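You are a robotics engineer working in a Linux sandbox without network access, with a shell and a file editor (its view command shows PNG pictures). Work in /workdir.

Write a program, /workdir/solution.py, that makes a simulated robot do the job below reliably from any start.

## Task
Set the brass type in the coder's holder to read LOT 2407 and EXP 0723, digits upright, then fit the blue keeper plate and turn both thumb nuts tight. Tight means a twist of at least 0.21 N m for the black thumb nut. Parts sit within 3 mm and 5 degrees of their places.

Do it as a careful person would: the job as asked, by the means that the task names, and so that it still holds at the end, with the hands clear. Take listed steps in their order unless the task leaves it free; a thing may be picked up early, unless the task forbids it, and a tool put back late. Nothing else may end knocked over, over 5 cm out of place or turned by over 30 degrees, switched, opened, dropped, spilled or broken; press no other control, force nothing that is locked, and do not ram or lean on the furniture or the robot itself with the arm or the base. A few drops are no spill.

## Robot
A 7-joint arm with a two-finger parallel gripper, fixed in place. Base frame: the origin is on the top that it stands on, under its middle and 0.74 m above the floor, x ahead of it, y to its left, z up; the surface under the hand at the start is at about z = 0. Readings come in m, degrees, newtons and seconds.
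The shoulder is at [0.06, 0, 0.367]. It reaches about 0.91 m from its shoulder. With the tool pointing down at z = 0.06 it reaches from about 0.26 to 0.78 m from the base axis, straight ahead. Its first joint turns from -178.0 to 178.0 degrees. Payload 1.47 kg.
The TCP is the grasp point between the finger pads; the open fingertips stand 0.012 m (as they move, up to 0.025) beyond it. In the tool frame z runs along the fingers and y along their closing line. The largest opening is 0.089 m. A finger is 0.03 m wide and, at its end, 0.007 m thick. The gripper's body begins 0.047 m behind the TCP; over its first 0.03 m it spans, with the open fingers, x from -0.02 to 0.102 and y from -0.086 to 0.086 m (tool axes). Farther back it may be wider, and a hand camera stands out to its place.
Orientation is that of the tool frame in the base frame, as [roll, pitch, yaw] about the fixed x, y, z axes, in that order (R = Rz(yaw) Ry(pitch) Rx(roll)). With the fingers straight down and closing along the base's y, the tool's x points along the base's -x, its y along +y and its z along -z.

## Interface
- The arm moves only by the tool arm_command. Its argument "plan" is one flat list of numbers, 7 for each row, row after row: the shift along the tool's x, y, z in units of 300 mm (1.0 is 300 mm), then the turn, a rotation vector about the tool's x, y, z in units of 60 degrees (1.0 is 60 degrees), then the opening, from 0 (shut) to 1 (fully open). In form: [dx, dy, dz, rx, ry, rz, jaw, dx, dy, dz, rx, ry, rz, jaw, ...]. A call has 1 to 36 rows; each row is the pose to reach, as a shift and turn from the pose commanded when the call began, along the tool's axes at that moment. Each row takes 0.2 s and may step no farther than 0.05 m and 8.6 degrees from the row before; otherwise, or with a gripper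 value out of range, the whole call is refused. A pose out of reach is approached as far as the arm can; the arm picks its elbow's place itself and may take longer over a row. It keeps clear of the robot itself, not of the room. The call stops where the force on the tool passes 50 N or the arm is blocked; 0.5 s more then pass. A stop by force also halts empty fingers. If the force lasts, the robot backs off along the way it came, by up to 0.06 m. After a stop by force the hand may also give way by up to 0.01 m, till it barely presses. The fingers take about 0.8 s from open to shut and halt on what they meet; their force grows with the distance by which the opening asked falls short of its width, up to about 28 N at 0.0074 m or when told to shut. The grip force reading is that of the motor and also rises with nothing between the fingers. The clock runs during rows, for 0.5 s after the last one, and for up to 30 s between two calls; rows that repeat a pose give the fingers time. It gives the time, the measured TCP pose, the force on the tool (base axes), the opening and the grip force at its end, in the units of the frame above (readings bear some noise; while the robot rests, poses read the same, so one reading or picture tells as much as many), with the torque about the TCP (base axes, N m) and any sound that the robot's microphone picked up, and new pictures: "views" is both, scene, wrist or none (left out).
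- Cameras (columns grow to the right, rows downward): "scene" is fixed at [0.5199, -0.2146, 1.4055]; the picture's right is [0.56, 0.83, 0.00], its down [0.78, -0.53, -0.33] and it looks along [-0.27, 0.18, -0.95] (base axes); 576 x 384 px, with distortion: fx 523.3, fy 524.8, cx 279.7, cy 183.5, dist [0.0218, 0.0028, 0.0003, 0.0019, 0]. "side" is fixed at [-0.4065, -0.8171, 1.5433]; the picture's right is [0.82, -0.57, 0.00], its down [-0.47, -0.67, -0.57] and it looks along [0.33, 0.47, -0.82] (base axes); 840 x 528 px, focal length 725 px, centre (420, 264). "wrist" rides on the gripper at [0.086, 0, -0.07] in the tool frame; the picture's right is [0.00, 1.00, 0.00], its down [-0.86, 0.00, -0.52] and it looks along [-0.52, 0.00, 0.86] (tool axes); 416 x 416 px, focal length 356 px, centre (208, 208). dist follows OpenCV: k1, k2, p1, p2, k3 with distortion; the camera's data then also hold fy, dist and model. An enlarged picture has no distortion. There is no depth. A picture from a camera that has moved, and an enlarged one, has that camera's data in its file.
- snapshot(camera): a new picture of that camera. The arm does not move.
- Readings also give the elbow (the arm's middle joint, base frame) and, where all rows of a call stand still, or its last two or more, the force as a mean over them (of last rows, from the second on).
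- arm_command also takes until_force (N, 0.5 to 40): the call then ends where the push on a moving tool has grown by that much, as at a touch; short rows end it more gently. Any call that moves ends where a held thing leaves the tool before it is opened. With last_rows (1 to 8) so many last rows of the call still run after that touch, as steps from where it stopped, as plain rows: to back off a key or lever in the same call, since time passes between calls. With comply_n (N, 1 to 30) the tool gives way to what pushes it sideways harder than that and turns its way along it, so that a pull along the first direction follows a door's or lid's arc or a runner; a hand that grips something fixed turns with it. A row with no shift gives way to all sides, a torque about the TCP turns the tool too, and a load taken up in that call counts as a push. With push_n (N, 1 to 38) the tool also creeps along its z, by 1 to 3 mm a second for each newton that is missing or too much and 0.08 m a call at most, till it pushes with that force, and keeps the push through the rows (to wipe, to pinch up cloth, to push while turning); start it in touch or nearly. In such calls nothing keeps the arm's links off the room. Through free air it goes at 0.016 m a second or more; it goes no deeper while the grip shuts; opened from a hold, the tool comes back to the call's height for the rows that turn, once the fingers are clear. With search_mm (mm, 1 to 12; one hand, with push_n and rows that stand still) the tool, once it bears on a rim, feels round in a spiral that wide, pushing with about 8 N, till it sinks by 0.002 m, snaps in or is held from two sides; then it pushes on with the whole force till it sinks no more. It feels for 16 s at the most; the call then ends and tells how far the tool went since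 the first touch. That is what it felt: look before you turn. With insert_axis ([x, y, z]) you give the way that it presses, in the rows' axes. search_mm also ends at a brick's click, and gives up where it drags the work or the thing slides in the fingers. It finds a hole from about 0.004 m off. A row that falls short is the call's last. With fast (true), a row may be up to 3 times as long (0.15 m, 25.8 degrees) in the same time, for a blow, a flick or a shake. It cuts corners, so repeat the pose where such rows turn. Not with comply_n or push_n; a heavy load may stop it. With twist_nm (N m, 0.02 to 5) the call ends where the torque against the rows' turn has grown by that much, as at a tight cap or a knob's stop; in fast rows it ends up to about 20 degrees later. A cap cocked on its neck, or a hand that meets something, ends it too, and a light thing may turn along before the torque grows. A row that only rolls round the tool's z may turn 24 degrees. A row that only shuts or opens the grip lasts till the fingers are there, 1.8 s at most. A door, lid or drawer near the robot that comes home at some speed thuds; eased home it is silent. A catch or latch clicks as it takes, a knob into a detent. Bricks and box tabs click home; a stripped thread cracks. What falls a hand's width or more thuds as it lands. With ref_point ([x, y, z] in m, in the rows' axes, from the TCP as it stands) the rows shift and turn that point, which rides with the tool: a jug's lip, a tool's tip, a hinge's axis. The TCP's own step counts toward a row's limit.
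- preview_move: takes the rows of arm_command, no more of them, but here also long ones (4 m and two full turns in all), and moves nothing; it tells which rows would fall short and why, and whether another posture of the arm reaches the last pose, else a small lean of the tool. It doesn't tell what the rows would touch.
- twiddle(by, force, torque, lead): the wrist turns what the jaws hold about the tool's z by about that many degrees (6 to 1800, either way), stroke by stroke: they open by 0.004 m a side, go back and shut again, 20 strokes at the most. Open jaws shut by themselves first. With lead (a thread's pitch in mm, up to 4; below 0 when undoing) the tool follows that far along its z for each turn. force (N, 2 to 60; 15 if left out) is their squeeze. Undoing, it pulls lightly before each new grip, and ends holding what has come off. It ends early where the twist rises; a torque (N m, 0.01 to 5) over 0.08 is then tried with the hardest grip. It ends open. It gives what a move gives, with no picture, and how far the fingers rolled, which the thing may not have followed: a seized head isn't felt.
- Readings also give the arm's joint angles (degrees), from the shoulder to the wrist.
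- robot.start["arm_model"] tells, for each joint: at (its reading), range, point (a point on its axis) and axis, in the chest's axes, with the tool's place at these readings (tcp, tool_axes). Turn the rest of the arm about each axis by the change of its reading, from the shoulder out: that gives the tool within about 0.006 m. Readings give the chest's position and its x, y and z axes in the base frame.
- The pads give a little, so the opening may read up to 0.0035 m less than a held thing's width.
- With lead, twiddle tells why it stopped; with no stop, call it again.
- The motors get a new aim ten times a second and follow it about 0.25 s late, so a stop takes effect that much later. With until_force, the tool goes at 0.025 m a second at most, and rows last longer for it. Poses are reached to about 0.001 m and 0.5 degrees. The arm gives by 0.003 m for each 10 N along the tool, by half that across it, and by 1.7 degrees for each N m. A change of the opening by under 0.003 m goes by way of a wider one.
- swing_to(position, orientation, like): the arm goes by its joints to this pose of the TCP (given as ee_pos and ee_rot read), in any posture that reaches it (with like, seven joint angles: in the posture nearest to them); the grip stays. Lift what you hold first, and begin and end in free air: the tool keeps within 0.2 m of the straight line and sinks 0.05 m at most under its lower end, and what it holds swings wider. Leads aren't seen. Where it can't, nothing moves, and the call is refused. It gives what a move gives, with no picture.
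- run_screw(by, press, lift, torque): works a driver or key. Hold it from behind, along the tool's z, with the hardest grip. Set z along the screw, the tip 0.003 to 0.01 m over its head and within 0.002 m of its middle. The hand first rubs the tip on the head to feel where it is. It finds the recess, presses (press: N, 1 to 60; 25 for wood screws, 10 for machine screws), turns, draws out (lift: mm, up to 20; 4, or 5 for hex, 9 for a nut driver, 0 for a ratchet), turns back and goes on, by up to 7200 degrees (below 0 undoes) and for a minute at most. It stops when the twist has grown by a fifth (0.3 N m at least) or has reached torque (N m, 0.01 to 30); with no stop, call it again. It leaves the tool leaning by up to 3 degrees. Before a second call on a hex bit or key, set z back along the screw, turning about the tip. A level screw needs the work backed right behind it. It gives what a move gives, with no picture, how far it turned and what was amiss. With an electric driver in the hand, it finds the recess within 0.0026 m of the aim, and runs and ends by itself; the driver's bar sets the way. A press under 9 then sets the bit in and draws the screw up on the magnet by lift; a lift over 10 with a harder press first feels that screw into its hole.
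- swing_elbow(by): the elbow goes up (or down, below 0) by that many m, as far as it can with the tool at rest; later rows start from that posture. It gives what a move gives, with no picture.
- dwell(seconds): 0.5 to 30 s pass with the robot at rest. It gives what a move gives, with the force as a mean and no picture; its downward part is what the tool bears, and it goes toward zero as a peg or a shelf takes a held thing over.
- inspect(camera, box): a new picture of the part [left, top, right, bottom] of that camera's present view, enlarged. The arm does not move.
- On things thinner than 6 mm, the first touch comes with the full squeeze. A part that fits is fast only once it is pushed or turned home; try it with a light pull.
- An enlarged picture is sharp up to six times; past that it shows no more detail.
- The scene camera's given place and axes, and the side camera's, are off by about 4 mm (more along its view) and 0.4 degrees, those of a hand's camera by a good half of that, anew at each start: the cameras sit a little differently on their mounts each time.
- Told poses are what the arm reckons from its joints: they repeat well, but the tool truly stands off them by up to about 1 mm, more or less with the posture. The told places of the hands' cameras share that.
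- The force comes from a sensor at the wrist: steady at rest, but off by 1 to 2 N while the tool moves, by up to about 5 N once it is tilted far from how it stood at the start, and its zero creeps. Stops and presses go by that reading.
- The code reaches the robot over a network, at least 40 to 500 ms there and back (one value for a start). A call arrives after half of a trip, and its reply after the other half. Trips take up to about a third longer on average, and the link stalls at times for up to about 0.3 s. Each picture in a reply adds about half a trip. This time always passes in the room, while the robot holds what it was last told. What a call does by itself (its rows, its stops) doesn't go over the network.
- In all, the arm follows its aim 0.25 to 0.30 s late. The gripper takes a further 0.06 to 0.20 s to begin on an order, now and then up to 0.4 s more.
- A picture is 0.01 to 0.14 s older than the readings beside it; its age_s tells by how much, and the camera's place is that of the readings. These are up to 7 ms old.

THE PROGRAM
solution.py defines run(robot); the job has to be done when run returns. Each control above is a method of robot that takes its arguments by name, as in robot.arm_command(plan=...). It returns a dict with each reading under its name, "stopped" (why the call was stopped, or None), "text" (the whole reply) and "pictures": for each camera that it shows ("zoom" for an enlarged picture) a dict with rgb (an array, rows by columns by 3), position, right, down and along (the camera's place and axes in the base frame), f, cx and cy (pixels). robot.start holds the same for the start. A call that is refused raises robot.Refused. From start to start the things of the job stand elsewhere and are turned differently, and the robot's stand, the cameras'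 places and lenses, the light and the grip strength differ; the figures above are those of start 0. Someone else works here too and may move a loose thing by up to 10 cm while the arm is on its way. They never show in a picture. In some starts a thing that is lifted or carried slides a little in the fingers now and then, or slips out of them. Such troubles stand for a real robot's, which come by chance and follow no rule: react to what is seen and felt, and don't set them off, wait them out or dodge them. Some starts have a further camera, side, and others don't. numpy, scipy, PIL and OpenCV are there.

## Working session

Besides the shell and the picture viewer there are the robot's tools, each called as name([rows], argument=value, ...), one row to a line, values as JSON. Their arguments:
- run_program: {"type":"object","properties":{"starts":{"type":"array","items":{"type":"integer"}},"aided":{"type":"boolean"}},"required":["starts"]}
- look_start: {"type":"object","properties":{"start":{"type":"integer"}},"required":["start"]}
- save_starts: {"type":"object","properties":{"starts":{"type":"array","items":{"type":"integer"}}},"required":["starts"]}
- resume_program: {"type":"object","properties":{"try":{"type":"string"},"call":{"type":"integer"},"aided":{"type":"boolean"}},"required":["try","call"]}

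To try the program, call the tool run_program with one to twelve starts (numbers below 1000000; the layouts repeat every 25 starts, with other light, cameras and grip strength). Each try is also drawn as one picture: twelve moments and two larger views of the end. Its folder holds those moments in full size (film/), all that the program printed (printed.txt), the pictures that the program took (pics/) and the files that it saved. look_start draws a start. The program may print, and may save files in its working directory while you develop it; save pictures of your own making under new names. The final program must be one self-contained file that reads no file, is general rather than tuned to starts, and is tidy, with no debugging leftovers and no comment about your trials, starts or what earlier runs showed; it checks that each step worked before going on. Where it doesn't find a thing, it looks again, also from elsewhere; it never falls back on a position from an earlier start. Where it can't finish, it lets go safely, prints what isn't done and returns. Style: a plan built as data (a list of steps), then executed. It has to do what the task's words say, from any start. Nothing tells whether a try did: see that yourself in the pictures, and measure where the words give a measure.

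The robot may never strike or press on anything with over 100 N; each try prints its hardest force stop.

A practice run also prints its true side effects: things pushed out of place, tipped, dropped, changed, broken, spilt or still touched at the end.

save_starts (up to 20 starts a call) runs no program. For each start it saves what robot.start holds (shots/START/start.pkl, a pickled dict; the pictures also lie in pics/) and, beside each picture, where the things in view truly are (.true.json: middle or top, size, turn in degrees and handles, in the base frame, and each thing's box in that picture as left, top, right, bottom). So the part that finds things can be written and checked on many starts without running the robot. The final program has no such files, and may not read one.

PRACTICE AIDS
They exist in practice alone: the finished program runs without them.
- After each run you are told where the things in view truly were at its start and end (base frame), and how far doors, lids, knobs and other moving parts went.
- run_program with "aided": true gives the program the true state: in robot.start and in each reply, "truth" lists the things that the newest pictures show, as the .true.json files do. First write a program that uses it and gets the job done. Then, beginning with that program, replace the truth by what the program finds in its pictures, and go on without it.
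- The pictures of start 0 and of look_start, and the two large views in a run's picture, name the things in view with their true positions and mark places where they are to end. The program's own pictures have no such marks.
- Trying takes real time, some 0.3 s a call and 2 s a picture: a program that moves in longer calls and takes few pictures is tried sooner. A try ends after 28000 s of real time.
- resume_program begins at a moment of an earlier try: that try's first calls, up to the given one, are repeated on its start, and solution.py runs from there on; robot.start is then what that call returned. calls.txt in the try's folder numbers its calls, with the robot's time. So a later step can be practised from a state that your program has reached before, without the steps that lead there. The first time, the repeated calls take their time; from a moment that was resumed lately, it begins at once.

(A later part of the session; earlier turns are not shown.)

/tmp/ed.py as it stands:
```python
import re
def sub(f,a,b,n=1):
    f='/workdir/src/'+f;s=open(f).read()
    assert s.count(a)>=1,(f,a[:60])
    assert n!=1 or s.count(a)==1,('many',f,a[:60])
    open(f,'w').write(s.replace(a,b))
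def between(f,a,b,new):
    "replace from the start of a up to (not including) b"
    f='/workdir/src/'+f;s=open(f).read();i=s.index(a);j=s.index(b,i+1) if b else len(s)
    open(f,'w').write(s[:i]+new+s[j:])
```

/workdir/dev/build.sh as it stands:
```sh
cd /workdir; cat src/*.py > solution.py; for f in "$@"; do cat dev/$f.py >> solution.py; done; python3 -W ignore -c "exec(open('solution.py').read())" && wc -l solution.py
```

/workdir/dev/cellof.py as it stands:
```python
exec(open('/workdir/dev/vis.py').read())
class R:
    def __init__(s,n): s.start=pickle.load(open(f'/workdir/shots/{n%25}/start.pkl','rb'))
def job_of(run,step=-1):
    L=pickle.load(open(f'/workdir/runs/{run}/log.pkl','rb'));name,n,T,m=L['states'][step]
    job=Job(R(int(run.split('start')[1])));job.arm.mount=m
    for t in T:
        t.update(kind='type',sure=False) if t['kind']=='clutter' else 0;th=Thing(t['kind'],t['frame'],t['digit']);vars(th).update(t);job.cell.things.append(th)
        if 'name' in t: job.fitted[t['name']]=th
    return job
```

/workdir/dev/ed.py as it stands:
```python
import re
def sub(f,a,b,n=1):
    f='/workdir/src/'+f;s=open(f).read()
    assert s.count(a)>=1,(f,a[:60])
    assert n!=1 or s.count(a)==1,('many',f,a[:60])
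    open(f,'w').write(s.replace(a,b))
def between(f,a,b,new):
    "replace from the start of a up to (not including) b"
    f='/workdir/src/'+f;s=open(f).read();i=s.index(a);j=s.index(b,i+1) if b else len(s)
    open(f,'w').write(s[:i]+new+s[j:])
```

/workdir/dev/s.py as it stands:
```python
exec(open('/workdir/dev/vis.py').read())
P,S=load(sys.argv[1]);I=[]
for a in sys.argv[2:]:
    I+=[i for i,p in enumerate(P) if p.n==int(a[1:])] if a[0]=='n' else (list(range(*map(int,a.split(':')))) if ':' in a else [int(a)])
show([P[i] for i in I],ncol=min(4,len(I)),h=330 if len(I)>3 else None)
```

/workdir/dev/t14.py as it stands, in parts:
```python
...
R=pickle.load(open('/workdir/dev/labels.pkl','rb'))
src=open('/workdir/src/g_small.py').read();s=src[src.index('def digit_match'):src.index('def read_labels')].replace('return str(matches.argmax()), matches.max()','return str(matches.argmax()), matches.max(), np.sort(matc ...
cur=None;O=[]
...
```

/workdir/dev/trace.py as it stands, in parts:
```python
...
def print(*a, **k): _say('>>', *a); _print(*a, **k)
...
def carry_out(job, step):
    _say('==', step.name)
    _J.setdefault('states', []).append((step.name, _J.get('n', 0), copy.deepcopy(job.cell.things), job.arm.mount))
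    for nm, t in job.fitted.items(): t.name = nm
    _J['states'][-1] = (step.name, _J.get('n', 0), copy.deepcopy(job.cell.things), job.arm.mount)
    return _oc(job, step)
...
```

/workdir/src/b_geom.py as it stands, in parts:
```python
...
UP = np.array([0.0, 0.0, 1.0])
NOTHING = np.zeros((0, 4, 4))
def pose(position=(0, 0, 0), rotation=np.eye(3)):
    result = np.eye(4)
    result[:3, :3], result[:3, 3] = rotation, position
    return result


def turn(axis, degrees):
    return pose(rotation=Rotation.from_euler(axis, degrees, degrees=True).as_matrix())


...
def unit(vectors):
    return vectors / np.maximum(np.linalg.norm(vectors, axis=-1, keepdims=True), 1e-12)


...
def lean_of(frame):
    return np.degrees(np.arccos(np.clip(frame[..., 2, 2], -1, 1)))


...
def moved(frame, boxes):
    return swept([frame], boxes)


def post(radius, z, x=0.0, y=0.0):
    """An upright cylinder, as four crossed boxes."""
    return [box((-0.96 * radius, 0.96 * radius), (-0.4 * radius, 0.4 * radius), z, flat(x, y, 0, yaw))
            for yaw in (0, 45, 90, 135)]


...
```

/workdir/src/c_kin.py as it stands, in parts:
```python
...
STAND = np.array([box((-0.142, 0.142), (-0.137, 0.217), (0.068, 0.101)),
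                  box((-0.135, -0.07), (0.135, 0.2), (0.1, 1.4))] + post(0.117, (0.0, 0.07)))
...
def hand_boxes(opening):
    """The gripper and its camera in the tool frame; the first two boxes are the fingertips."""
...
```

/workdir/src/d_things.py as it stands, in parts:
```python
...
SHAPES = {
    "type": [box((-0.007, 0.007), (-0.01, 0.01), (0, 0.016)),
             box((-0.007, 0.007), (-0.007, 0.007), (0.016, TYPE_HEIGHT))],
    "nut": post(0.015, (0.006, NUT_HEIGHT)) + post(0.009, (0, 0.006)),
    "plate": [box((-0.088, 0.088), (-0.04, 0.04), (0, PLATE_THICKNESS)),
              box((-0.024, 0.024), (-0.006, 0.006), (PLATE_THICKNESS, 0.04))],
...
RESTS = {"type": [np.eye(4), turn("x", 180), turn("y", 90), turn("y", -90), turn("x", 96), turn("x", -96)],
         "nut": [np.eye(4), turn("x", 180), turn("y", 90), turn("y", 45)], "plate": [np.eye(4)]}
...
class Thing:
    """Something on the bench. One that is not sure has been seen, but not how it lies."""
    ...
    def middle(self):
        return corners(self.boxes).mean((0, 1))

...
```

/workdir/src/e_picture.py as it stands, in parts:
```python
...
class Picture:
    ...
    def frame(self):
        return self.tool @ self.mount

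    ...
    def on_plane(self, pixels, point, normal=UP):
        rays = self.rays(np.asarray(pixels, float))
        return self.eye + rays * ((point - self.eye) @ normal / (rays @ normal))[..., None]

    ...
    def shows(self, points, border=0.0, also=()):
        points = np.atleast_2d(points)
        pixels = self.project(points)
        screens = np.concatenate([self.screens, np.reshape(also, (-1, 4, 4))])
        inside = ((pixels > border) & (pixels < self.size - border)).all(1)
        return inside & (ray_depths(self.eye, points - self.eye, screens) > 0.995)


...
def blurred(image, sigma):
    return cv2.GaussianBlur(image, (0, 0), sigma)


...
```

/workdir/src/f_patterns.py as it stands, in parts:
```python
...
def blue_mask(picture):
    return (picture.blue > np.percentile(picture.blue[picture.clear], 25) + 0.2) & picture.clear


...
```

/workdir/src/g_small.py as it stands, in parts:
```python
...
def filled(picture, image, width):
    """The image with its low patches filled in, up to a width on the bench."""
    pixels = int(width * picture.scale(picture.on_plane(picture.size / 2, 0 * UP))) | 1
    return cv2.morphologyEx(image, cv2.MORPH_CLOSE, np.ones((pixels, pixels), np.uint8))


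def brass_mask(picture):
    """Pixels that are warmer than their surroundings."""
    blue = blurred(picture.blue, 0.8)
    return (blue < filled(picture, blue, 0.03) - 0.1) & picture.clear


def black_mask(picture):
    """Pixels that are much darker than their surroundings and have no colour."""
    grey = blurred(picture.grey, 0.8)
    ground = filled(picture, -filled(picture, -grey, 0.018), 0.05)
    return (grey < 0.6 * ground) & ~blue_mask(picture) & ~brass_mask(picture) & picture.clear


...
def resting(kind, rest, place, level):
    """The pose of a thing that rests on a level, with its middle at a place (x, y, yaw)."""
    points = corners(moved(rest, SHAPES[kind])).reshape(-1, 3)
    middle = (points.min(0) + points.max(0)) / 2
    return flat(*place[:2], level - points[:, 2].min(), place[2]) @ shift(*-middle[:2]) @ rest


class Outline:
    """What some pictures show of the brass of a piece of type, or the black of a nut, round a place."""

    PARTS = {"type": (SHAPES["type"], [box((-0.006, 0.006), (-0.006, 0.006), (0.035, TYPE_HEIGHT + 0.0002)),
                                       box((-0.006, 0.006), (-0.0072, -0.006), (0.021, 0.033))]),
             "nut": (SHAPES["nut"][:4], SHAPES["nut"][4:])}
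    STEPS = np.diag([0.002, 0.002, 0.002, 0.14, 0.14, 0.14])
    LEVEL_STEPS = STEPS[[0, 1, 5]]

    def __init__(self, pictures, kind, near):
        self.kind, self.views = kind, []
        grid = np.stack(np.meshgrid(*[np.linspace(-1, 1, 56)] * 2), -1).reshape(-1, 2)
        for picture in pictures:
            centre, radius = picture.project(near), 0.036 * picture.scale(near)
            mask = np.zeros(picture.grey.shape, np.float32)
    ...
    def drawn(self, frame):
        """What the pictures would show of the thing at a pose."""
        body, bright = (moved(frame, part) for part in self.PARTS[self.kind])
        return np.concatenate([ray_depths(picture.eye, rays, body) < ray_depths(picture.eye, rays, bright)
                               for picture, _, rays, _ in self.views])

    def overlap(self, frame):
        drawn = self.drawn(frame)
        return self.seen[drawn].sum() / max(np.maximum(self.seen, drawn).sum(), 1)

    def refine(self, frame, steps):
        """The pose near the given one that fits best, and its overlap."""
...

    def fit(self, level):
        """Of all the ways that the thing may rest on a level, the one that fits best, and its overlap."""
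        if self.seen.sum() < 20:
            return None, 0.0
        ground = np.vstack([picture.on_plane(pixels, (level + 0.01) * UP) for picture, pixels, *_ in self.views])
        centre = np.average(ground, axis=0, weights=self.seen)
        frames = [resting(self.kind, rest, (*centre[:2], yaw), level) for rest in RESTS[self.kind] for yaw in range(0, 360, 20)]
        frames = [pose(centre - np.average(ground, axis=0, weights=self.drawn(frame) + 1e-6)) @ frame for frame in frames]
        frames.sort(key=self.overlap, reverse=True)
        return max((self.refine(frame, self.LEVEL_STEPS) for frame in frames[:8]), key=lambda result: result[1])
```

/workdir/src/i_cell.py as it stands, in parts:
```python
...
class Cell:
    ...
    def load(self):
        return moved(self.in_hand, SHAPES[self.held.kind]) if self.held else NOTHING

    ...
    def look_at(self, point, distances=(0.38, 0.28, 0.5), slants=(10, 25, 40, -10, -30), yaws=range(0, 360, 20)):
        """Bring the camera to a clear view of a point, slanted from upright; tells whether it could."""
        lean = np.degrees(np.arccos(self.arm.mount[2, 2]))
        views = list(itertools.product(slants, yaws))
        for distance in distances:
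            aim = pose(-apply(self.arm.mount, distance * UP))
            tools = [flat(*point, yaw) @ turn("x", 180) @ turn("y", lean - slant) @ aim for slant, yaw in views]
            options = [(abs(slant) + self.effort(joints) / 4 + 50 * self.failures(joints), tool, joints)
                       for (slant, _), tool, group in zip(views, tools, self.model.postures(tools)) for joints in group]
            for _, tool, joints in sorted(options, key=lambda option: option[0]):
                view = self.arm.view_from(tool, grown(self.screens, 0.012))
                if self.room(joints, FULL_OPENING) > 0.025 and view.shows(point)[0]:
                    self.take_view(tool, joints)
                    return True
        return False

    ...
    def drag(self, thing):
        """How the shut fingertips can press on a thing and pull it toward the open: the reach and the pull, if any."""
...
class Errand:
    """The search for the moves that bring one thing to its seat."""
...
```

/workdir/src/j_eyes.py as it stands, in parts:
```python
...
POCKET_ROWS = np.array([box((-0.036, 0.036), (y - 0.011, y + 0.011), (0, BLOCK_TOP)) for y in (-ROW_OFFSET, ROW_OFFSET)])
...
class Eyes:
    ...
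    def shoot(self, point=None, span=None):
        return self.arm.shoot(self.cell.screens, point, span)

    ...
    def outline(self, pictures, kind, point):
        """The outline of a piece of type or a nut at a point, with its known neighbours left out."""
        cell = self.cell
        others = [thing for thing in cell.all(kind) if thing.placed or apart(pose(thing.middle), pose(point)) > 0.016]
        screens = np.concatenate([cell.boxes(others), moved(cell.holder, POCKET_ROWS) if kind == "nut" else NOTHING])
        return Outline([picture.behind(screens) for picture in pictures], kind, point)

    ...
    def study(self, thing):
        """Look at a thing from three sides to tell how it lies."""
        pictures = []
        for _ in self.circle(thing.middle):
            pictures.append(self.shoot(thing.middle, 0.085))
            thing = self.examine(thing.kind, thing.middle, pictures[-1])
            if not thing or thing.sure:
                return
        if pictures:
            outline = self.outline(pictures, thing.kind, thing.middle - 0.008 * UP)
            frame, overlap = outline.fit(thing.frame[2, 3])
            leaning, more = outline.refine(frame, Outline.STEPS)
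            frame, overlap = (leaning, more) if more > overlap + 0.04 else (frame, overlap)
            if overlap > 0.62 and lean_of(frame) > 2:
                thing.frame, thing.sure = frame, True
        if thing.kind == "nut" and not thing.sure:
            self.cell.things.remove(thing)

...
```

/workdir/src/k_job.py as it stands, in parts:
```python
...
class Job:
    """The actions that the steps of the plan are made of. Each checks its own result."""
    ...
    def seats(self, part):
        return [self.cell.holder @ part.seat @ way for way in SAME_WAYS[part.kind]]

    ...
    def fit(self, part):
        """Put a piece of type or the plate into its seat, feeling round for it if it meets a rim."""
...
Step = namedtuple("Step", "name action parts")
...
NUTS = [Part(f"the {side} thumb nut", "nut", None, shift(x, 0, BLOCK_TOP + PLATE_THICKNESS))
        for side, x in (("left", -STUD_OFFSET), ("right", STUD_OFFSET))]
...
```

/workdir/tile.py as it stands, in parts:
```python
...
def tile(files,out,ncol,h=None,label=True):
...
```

```bash
cd /workdir; grep -v "stroke\|swing off" runs/028_start8/trace.txt | cut -c1-200 | sed -n 12,70p
```

```text
1165s #693   wrench 0.41 zero 0.0 [0.11, -0.25, 0.41] 27.7
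1167s #696   measure nut None [-0.   0.2 -0.1] r[-0.1 -0.7  0. ] pic 15
1167s #696 == tighten the right thumb nut
1187s #705 study nut [  48.1 -805.2   18. ] [] pic 18
1215s #718 study nut [ 443.6 -310.5   18. ] [] pic 23
1240s #737 study nut [ 449.8 -306.1   18. ] [] pic 33
1252s #744 study nut [136.5  87.6  18. ] [] pic 37
1252s #744 study nut [ 446.9 -306.9   18. ] [] pic 37
1279s #757 study nut [ 441.9 -310.9   18. ] [] pic 42
1314s #773 study nut [ 444.9 -309.2   18. ] [] pic 49
1319s #776 study nut [ 446.1 -309.    18. ] [] pic 51
1329s #784 >> Setback (tighten the right thumb nut): no loose nut  was found
1338s #793 study nut [ 450.2 -305.2   18. ] [] pic 60
1365s #806 study nut [ 444.1 -310.7   18. ] [] pic 66
1379s #817 study nut [ 448.  -307.9   18. ] [] pic 72
1384s #820 study nut [ 449.  -305.8   18. ] [] pic 74
1401s #835 study nut [ 446.4 -297.    18. ] [] pic 82
1410s #840 study nut [ 445.7 -309.9   18. ] [] pic 85
1436s #852 study nut [ 443.3 -310.9   18. ] [] pic 90
1443s #854 >> Setback (tighten the right thumb nut): no loose nut  was found
1468s #867 study nut [ 443.6 -310.3   18. ] [] pic 97
1490s #886 study nut [ 447.9 -305.2   18. ] [] pic 107
1497s #892 study nut [ 452.7 -308.1   18. ] [] pic 111
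1506s #899 study nut [ 452.1 -306.9   18. ] [] pic 115
1513s #904 study nut [ 445.6 -299.1   18. ] [] pic 118
1520s #910 >> Setback (tighten the right thumb nut): no loose nut  was found
1546s #928 study nut [  48.5 -792.9   18. ] [] pic 130
1577s #943 study nut [ 444.2 -308.8   18. ] [] pic 136
1592s #950 study nut [135.4  88.2  18. ] [] pic 140
1592s #950 study nut [ 446.2 -309.3   18. ] [] pic 140
1598s #954 study nut [ 449.8 -306.7   18. ] [] pic 142
1616s #969 study nut [ 449.9 -303.4   18. ] [] pic 150
1642s #982 study nut [ 443.2 -308.7   18. ] [] pic 156
1649s #984 >> Setback (tighten the right thumb nut): no loose nut  was found
1673s #998 study nut [ 444.3 -308.9   18. ] [] pic 163
1683s #1003 study nut [ 448.4 -309.3   18. ] [] pic 166
1699s #1018 study nut [ 449.3 -305.2   18. ] [] pic 174
1727s #1032 study nut [ 443.6 -309.5   18. ] [] pic 181
1748s #1045 study nut [ 445.6 -307.7   18. ] [] pic 188
1757s #1051 >> Setback (tighten the right thumb nut): no loose nut  was found
1766s #1060 study nut [ 451.  -305.7   18. ] [] pic 196
1770s #1063 study nut [ 448.2 -307.9   18. ] [] pic 198
1796s #1074 study nut [ 444.6 -309.3   18. ] [('n', None, array([ 449.4, -307.5,   11.8]), [-0.71, 0.0, 0.71])] pic 203
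1806s #1077 confirm nut None GONE
1806s #1077 took nut None False (160, 'aside', 'awk', np.int64(0)) w 0.0428 q5 71
1806s #1077 review [ 447.9 -307.5   18. ] []
1806s #1077 review [ 447.9 -307.5   18. ] []
1806s #1077 review [ 447.9 -307.5   18. ] []
1806s #1077 review [ 447.9 -307.5   18. ] []
1822s #1085 study nut [  48.1 -792.8   18. ] [] pic 207
1851s #1098 study nut [ 443.5 -310.1   18. ] [] pic 212
1858s #1101 study nut [ 446.3 -310.6   18. ] [] pic 214
1861s #1104 study nut [ 452.2 -309.2   18. ] [] pic 216
1880s #1119 study nut [ 449.9 -306.7   18. ] [] pic 224
1884s #1123 study nut [ 446.  -307.8   18. ] [] pic 227
1909s #1134 study nut [ 441.8 -310.    18. ] [] pic 232
1922s #1143 study nut [ 448.4 -308.6   18. ] [] pic 237
1927s #1146 study nut [ 446.8 -308.    18. ] [] pic 239
1934s #1152 >> Setback (tighten the right thumb nut): no loose nut  was found
```

```bash
cd /workdir; python3 -W ignore dev/s.py 028_start8 20 21 22 23 32 33 202 203 204 17 18 37
```

```text
(no output)
```

View /workdir/pics/s.png

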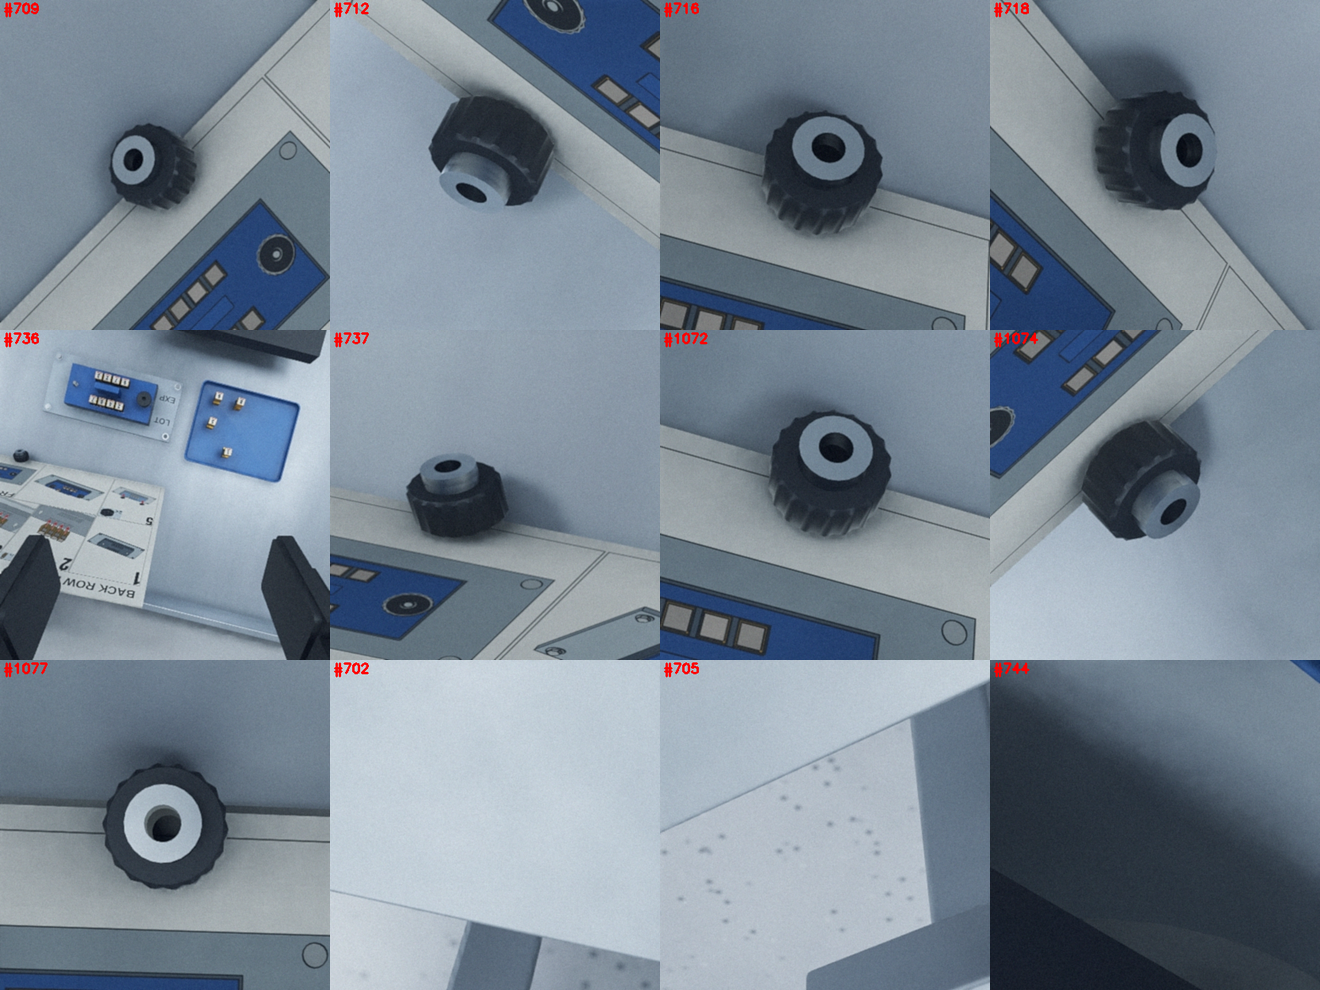

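```bash
cd /workdir; python3 - <<'E'
exec(open('dev/ed.py').read())
sub('j_eyes.py',"        return self.arm.shoot(self.cell.screens, point, span)",'''        """A picture; in a wide one the leaflet is left out, as it bears drawings of the parts."""
        return self.arm.shoot(self.cell.screens if point is None else STAND, point, span)''')
sub('i_cell.py',"view.shows(point)[0]:","view.shows(point + 0.03 * unit(view.eye - point))[0]:")
E
cat > dev/t15.py <<'E'
exec(open('/workdir/dev/cellof.py').read())
job=job_of('028_start8');P,S=load('028_start8');cell=job.cell
pt=np.array([.443,-.308,.018])
for p in P: p.screens=np.concatenate([moved(p.tool,hand_boxes(p.width)[:9]),STAND])
for I in ([20],[21],[22],[23],[33],[204],[21,22,23],[202,203]):
    o=job.eyes.outline([P[i] for i in I],'nut',pt-.008*UP);f,ov=o.fit(0);g,ov2=o.refine(f,Outline.STEPS);h,ov3=o.refine(g,Outline.STEPS)
    print(I,[(round(v,2),round(lean_of(x)),x[:3,2].round(2),Thing('nut',x).middle.round(3)) for x,v in((f,ov),(g,ov2),(h,ov3))])
    if len(I)>1:
        th=Thing('nut',h);cell.things.append(th);t=time.time();m=Errand(cell,th,job.seats(NUTS[1])).move
        print(m and (180-lean_of(m.taking.tool),m.taking.awkward,lean_of(m.aside)),time.time()-t,cell.drag(th)[1]);cell.things.remove(th)
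        print(job.eyes.outline([P[204]],'nut',th.middle).refine(h,Outline.LEVEL_STEPS)[1])
E
python3 -W ignore dev/t15.py
```

```text
[20] [(np.float32(0.69), 90, array([0.96, 0.28, 0.  ]), array([ 0.444, -0.311,  0.014])), (np.float32(0.78), 113, array([ 0.88,  0.27, -0.39]), array([ 0.442, -0.311,  0.014])), (np.float32(0.78), 113, array([ 0.88,  0.27, -0.39]), array([ 0.442, -0.311,  0.014]))]
[21] [(np.float32(0.69), 90, array([0.97, 0.24, 0.  ]), array([ 0.443, -0.308,  0.014])), (np.float32(0.7), 90, array([0.97, 0.24, 0.  ]), array([ 0.443, -0.308,  0.016])), (np.float32(0.7), 90, array([0.97, 0.24, 0.  ]), array([ 0.443, -0.308,  0.016]))]
[22] [(np.float32(0.66), 45, array([-0.68, -0.19,  0.71]), array([ 0.449, -0.307,  0.012])), (np.float32(0.66), 45, array([-0.68, -0.19,  0.71]), array([ 0.449, -0.307,  0.012])), (np.float32(0.66), 45, array([-0.68, -0.19,  0.71]), array([ 0.449, -0.307,  0.012]))]
[23] [(np.float32(0.62), 0, array([0., 0., 1.]), array([ 0.445, -0.314,  0.008])), (np.float32(0.63), 0, array([0., 0., 1.]), array([ 0.445, -0.314,  0.009])), (np.float32(0.63), 0, array([0., 0., 1.]), array([ 0.445, -0.314,  0.009]))]
[33] [(np.float32(0.79), 45, array([-0.69, -0.17,  0.71]), array([ 0.449, -0.306,  0.012])), (np.float32(0.79), 45, array([-0.69, -0.17,  0.71]), array([ 0.449, -0.306,  0.012])), (np.float32(0.79), 45, array([-0.69, -0.17,  0.71]), array([ 0.449, -0.306,  0.012]))]
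[204] [(np.float32(0.55), 45, array([-0.29, -0.65,  0.71]), array([ 0.447, -0.305,  0.012])), (np.float32(0.55), 41, array([-0.27, -0.6 ,  0.75]), array([ 0.447, -0.305,  0.012])), (np.float32(0.55), 43, array([-0.32, -0.6 ,  0.73]), array([ 0.447, -0.305,  0.012]))]
[21, 22, 23] [(np.float32(0.62), 0, array([0., 0., 1.]), array([ 0.446, -0.308,  0.008])), (np.float32(0.62), 2, array([0.03, 0.  , 1.  ]), array([ 0.446, -0.308,  0.007])), (np.float32(0.62), 2, array([ 0.03, -0.  ,  1.  ]), array([ 0.446, -0.308,  0.007]))]
(np.float64(68.02535148500485), np.int64(0), np.float64(0.0)) 5.218844652175903 None
0.5186061
[202, 203] [(np.float32(0.66), 90, array([1.  , 0.03, 0.  ]), array([ 0.442, -0.308,  0.014])), (np.float32(0.74), 113, array([ 0.91,  0.15, -0.39]), array([ 0.441, -0.309,  0.015])), (np.float32(0.74), 113, array([ 0.91,  0.16, -0.39]), array([ 0.441, -0.309,  0.016]))]
None 3.318596601486206 [[ 1.    0.    0.   -0.05]
 [ 0.    1.    0.    0.  ]
 [ 0.    0.    1.    0.  ]
 [ 0.    0.    0.    1.  ]]
0.63249314
```

```bash
cd /workdir; cat > dev/t15.py <<'E'
exec(open('/workdir/dev/cellof.py').read())
job=job_of('028_start8');P,S=load('028_start8');cell=job.cell
ims=[]
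for i in (21,22,23,204):
    p=P[i];p.screens=np.concatenate([moved(p.tool,hand_boxes(p.width)[:9]),STAND])
    grey=blurred(p.grey,.8);ground=filled(p,-filled(p,-grey,.018),.05)
    for im in (p.rgb,255*black_mask(p),255*(grey<.6*ground),255*brass_mask(p),255*blue_mask(p)):
        im=im.astype(np.uint8);im=im if im.ndim==3 else np.dstack([im]*3);ims.append(im)
tile(ims,'pics/s.png',5,220)
E
python3 -W ignore dev/t15.py; grep -n "def blue_mask" -A5 src/*.py
```

```text
src/f_patterns.py:39:def blue_mask(picture):
src/f_patterns.py-40-    return (picture.blue > np.percentile(picture.blue[picture.clear], 25) + 0.2) & picture.clear
src/f_patterns.py-41-
src/f_patterns.py-42-
src/f_patterns.py-43-def pattern_scores(picture, image, shape, places, count):
src/f_patterns.py-44-    """How well the pattern matches with its anchor at each place (x, y, yaw)."""
```

View /workdir/pics/s.png

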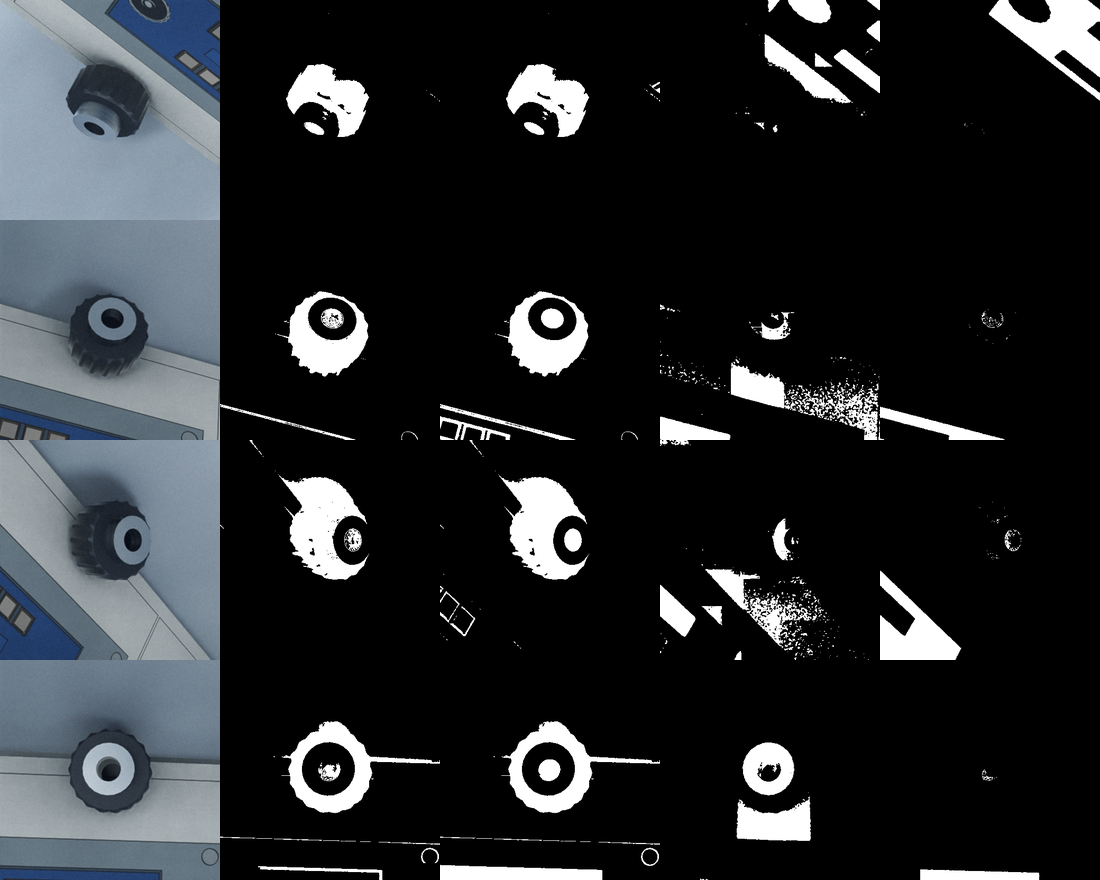

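```bash
cd /workdir; python3 - <<'E'
exec(open('dev/ed.py').read())
between('g_small.py','    def fit(self, level):',None,'''    def fit(self, level, may_lean=False):
        """Of all the ways that the thing may rest on a level, the one that fits best, and its overlap."""
        if self.seen.sum() < 20:
            return None, 0.0
        ground = np.vstack([picture.on_plane(pixels, (level + 0.01) * UP) for picture, pixels, *_ in self.views])
        centre = np.average(ground, axis=0, weights=self.seen)

        def best_of(rests):
            frames = [resting(self.kind, rest, (*centre[:2], yaw), level) for rest in rests for yaw in range(0, 360, 20)]
            frames = [pose(centre - np.average(ground, axis=0, weights=self.drawn(frame) + 1e-6)) @ frame for frame in frames]
            frames.sort(key=self.overlap, reverse=True)
            return max((self.refine(frame, self.LEVEL_STEPS) for frame in frames[:8]), key=lambda result: result[1])

        results = [best_of(RESTS[self.kind])]
        if may_lean:
            leaning = [self.refine(frame, self.STEPS) for frame, _ in (results[0], best_of(self.LEANS[self.kind]))]
            results += [(frame, overlap - 0.04) for frame, overlap in leaning]
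        return max(results, key=lambda result: result[1])
''')
sub('g_small.py','''    STEPS = np.diag(''','''    LEANS = {"type": [turn(axis, angle) for axis in "xy" for angle in (-125, -55, 55, 125)],
             "nut": [turn("y", angle) for angle in (20, 120, 150)]}
    STEPS = np.diag(''')
between('j_eyes.py','            outline = self.outline(pictures, thing.kind, thing.middle - 0.008 * UP)','            if overlap > 0.62','''            frame, overlap = self.outline(pictures, thing.kind, thing.middle - 0.008 * UP).fit(thing.frame[2, 3], may_lean=True)
''')
sub('j_eyes.py','''moved(cell.holder, POCKET_ROWS) if kind == "nut" else NOTHING])''','''moved(cell.holder, POCKET_ROWS) if kind == "nut" else cell.screens])''')
sub('j_eyes.py','''with its known neighbours left out."""''','''with what may look like it left out."""''')
E
cat > dev/t15.py <<'E'
exec(open('/workdir/dev/cellof.py').read())
job=job_of('028_start8');P,S=load('028_start8');cell=job.cell
pt=np.array([.443,-.308,.018])
for p in P: p.screens=np.concatenate([moved(p.tool,hand_boxes(p.width)[:9]),STAND])
for I in ([21],[22],[23],[33],[21,22,23],[202,203]):
    t=time.time();o=job.eyes.outline([P[i] for i in I],'nut',pt-.008*UP);f,ov=o.fit(0);h,ov2=o.fit(0,True)
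    print(I,[(round(v,2),round(lean_of(x)),x[:3,2].round(2),Thing('nut',x).middle.round(3)) for x,v in((f,ov),(h,ov2))],time.time()-t)
    if len(I)>1:
        th=Thing('nut',h);cell.things.append(th);t=time.time();m=Errand(cell,th,job.seats(NUTS[1])).move
        print(m and (180-lean_of(m.taking.tool),m.taking.awkward,lean_of(m.aside)),time.time()-t,cell.drag(th)[1]);cell.things.remove(th)
        print(job.eyes.outline([P[204]],'nut',th.middle).refine(h,Outline.LEVEL_STEPS)[1])
E
python3 -W ignore dev/t15.py
```

```text
[21] [(np.float32(0.69), 90, array([0.97, 0.24, 0.  ]), array([ 0.443, -0.308,  0.014])), (np.float32(0.76), 120, array([ 0.85,  0.15, -0.5 ]), array([ 0.441, -0.308,  0.016]))] 5.305575609207153
[22] [(np.float32(0.66), 45, array([-0.68, -0.19,  0.71]), array([ 0.449, -0.307,  0.012])), (np.float32(0.71), 114, array([ 0.91,  0.03, -0.41]), array([ 0.44 , -0.308,  0.018]))] 5.240470886230469
[23] [(np.float32(0.62), 0, array([0., 0., 1.]), array([ 0.445, -0.314,  0.008])), (np.float32(0.62), 0, array([0., 0., 1.]), array([ 0.445, -0.314,  0.008]))] 5.209510326385498
[33] [(np.float32(0.79), 45, array([-0.69, -0.17,  0.71]), array([ 0.449, -0.306,  0.012])), (np.float32(0.79), 45, array([-0.69, -0.17,  0.71]), array([ 0.449, -0.306,  0.012]))] 5.237564325332642
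[21, 22, 23] [(np.float32(0.62), 0, array([0., 0., 1.]), array([ 0.446, -0.308,  0.008])), (np.float32(0.65), 120, array([ 0.86,  0.06, -0.5 ]), array([ 0.441, -0.308,  0.017]))] 15.189848899841309
None 3.1317508220672607 [[ 1.    0.    0.   -0.05]
 [ 0.    1.    0.    0.  ]
 [ 0.    0.    1.    0.  ]
 [ 0.    0.    0.    1.  ]]
0.6638438
[202, 203] [(np.float32(0.66), 90, array([1.  , 0.03, 0.  ]), array([ 0.442, -0.308,  0.014])), (np.float32(0.71), 116, array([ 0.89,  0.13, -0.44]), array([ 0.441, -0.309,  0.017]))] 9.720693349838257
None 3.2533020973205566 [[ 1.    0.    0.   -0.05]
 [ 0.    1.    0.    0.  ]
 [ 0.    0.    1.    0.  ]
 [ 0.    0.    0.    1.  ]]
0.64897627
```

```bash
cd /workdir; python3 - <<'E'
exec(open('dev/ed.py').read())
sub('g_small.py','''"nut": (SHAPES["nut"][:4], SHAPES["nut"][4:])}''','''"nut": (SHAPES["nut"][:4] + post(0.0043, (-0.0002, 0.001)), SHAPES["nut"][4:])}''')
E
python3 -W ignore dev/t15.py | cut -c1-220; cat > dev/x.py <<'E'

def _xrun(robot):
    job=Job(robot);job.eyes.losses=[np.array([.443,-.308,.018])]
    carry_out(job,Step('x',Job.start_nut,[NUTS[1]]))
_run=_xrun
E
sh dev/build.sh trace state x
```

```text
[21] [(np.float32(0.69), 90, array([0.97, 0.24, 0.  ]), array([ 0.443, -0.308,  0.014])), (np.float32(0.78), 122, array([ 0.83,  0.18, -0.53]), array([ 0.441, -0.308,  0.018]))] 8.145111083984375
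[22] [(np.float32(0.66), 45, array([-0.68, -0.19,  0.71]), array([ 0.449, -0.307,  0.012])), (np.float32(0.72), 120, array([ 0.86,  0.09, -0.5 ]), array([ 0.441, -0.308,  0.018]))] 7.980144023895264
[23] [(np.float32(0.62), 0, array([0., 0., 1.]), array([ 0.445, -0.314,  0.008])), (np.float32(0.62), 0, array([0., 0., 1.]), array([ 0.445, -0.314,  0.008]))] 7.768354177474976
[33] [(np.float32(0.79), 45, array([-0.69, -0.17,  0.71]), array([ 0.449, -0.306,  0.012])), (np.float32(0.79), 45, array([-0.69, -0.17,  0.71]), array([ 0.449, -0.306,  0.012]))] 7.9469451904296875
[21, 22, 23] [(np.float32(0.62), 0, array([0., 0., 1.]), array([ 0.446, -0.308,  0.008])), (np.float32(0.67), 122, array([ 0.85,  0.02, -0.53]), array([ 0.441, -0.308,  0.017]))] 22.76852250099182
None 3.269700765609741 [[ 1.    0.    0.   -0.05]
 [ 0.    1.    0.    0.  ]
 [ 0.    0.    1.    0.  ]
 [ 0.    0.    0.    1.  ]]
0.6724291
[202, 203] [(np.float32(0.65), 90, array([1.  , 0.07, 0.  ]), array([ 0.443, -0.308,  0.014])), (np.float32(0.72), 118, array([ 0.87,  0.14, -0.47]), array([ 0.44 , -0.309,  0.017]))] 14.690532684326172
None 3.870759963989258 [[ 1.    0.    0.   -0.05]
 [ 0.    1.    0.    0.  ]
 [ 0.    0.    1.    0.  ]
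 [ 0.    0.    0.    1.  ]]
0.6420398
2036 solution.py
```

resume_program(try="024_start8", call=533)

```text
start 8: the program ran to its end; ended at 838 s after 1 calls; force stops 0; side effects: none; picture: runs/029_start8/film.png
truly, at the start (base frame, m): brass number zero middle [0.214, 0.279, 0.018], turned 104.0 degrees; brass number zero middle [0.196, -0.061, 0.018], turned 110.0 degrees; brass number two middle [0.38, -0.172, 0.018], turned -128.0 degrees; brass number two middle [0.405, 0.192, 0.018], turned 119.0 degrees; brass number three middle [0.306, 0.001, 0.018], turned 101.0 degrees; brass number four middle [0.215, 0.185, 0.022], turned -56.0 degrees; brass number seven middle [0.486, 0.179, 0.018], turned -131.0 degrees; brass number seven middle [0.404, -0.075, 0.018], turned -20.0 degrees; blue keeper plate middle [0.298, -0.497, 0.02], turned 112.0 degrees; black thumb nut middle [0.368, -0.283, 0.01], turned 146.0 degrees; black thumb nut middle [0.167, -0.471, 0.01], turned 23.0 degrees
truly, at the end (base frame, m): brass number zero middle [0.251, -0.123, 0.032], turned -90.0 degrees; brass number zero middle [0.299, -0.159, 0.032], turned -91.0 degrees; brass number two middle [0.299, -0.123, 0.032], turned -90.0 degrees; brass number two middle [0.251, -0.159, 0.032], turned -90.0 degrees; brass number three middle [0.251, -0.177, 0.032], turned -90.0 degrees; brass number four middle [0.299, -0.141, 0.032], turned -90.0 degrees; brass number seven middle [0.251, -0.141, 0.032], turned -90.0 degrees; brass number seven middle [0.299, -0.177, 0.032], turned -90.0 degrees; blue keeper plate middle [0.276, -0.15, 0.05], turned -90.0 degrees; black thumb nut middle [0.443, -0.308, 0.018], turned 1.0 degrees; black thumb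 nut middle [0.126, -0.424, 0.015], turned 120.0 degrees
Traceback (most recent call last):
  File "solution.py", line 2015, in run
    try: _run(robot)
         ~~~~^^^^^^^
  File "solution.py", line 2035, in _xrun
    carry_out(job,Step('x',Job.start_nut,[NUTS[1]]))
                           ^^^^^^^^^^^^^
AttributeError: 'function' object has no attribute 'start_nut'

end; real 1 cpu 0 pics 0
```

```bash
cd /workdir; sed -i 's/Job.start_nut/_Job.start_nut/' dev/x.py; sh dev/build.sh trace state x
```

```text
2036 solution.py
```

resume_program(try="024_start8", call=533)

```text
start 8: the program ran to its end; ended at 1096 s after 123 calls; force stops 0; side effects: none; picture: runs/030_start8/film.png
truly, at the start (base frame, m): brass number zero middle [0.214, 0.279, 0.018], turned 104.0 degrees; brass number zero middle [0.196, -0.061, 0.018], turned 110.0 degrees; brass number two middle [0.38, -0.172, 0.018], turned -128.0 degrees; brass number two middle [0.405, 0.192, 0.018], turned 119.0 degrees; brass number three middle [0.306, 0.001, 0.018], turned 101.0 degrees; brass number four middle [0.215, 0.185, 0.022], turned -56.0 degrees; brass number seven middle [0.486, 0.179, 0.018], turned -131.0 degrees; brass number seven middle [0.404, -0.075, 0.018], turned -20.0 degrees; blue keeper plate middle [0.298, -0.497, 0.02], turned 112.0 degrees; black thumb nut middle [0.368, -0.283, 0.01], turned 146.0 degrees; black thumb nut middle [0.167, -0.471, 0.01], turned 23.0 degrees
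truly, at the end (base frame, m): brass number zero middle [0.251, -0.123, 0.032], turned -90.0 degrees; brass number zero middle [0.299, -0.159, 0.032], turned -91.0 degrees; brass number two middle [0.299, -0.123, 0.032], turned -90.0 degrees; brass number two middle [0.251, -0.159, 0.032], turned -90.0 degrees; brass number three middle [0.251, -0.177, 0.032], turned -90.0 degrees; brass number four middle [0.299, -0.141, 0.032], turned -90.0 degrees; brass number seven middle [0.251, -0.141, 0.032], turned -90.0 degrees; brass number seven middle [0.299, -0.177, 0.032], turned -90.0 degrees; blue keeper plate middle [0.276, -0.15, 0.05], turned -90.0 degrees; black thumb nut middle [0.275, -0.222, 0.054], turned -163.0 degrees; black thumb nut middle [0.126, -0.424, 0.015], turned 120.0 degrees; leaflet middle [0.542, -0.2, 0.133], turned -87.0 degrees; brass number five middle [0.28, 0.066, 0.022], turned -95.0 degrees; brass number six middle [0.228, 0.066, 0.022], turned -90.0 degrees; brass number eight middle [0.228, 0.112, 0.022], turned -92.0 degrees; brass number one middle [0.332, 0.112, 0.022], turned -86.0 degrees
end; real 303 cpu 89 pics 36
```

```bash
cd /workdir; grep -v "stroke\|swing off" runs/030_start8/trace.txt | cut -c1-200 | head -40
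```

```text
838s #534 == x
867s #548 study nut [ 441.5 -308.4   18. ] [('n', None, array([ 440.9, -308.6,   18.5]), [-0.83, 0.01, -0.56])] pic 7
867s #548 review [ 443. -308.   18.] [('n', None, 124)]
892s #552 confirm nut None None [-0.5 -2.   0.8] r[-6.7  0.1 -4.5]
904s #558 DRAGGED nut [ 440.9 -308.6   18.5] [ 389.2 -307.7  110.4]
936s #574 study nut [ 441.  -324.7   18. ] [('n', None, array([ 430.9, -325.8,   14.4]), [-1.0, 0.0, 0.0])] pic 15
936s #574 review [ 440.9 -308.6   18. ] [('n', None, 90)]
960s #578 confirm nut None None [0.  0.4 0.6] r[ 0.  0. -0.]
970s #585 took nut None True (60, 'aside', 'awk', np.int64(0)) w 0.0296 q5 76
970s #586 RAISED swing_to was refused: it found no way there; nothing moved swing_to [ -43.   24.   -3.  130.   76.   26. -124.] [ 422.6 -325.7  103. ] y7.9 l150.1 [-34.  22.  -3. 140.  46. -11. -42.]
1007s #607 study nut [ 379.9 -325.9   18. ] [('n', None, array([ 379.7, -325.7,   14.4]), [-1.0, 0.0, 0.0])] pic 24
1007s #607 review [ 384.3 -323.5   18. ] [('n', None, 90)]
1030s #613 confirm nut None None [ 0.  -0.5  0.4] r[-2.  0.  0.]
1042s #620 took nut None True (120, 'aside', 'awk', np.int64(0)) w 0.03 q5 7
1058s #634 review [ 385.3 -325.3   18. ] [('n', None, 0)]
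1067s #639 confirm nut None None [-0.5  0.3 -0.4] r[ 0. -0.  0.]
1074s #644 took nut None True (180, '', 'awk', np.int64(0)) w 0.0296 q5 -1
1076s #646   measure nut None [-1.9  0.1 -0.4] r[-0.   0.8 -0. ] pic 35
1086s #653   pressed [-0.9 -0.   7. ] r[-0.   0.1 -0.1] F [-1.3, 0.8, -0.4] [-0.11, -0.11, -0.01] q5 4
1096s #656 >> end; real 303 cpu 89 pics 36
```

```bash
cd /workdir; sh dev/build.sh trace drop
```

```text
2038 solution.py
```

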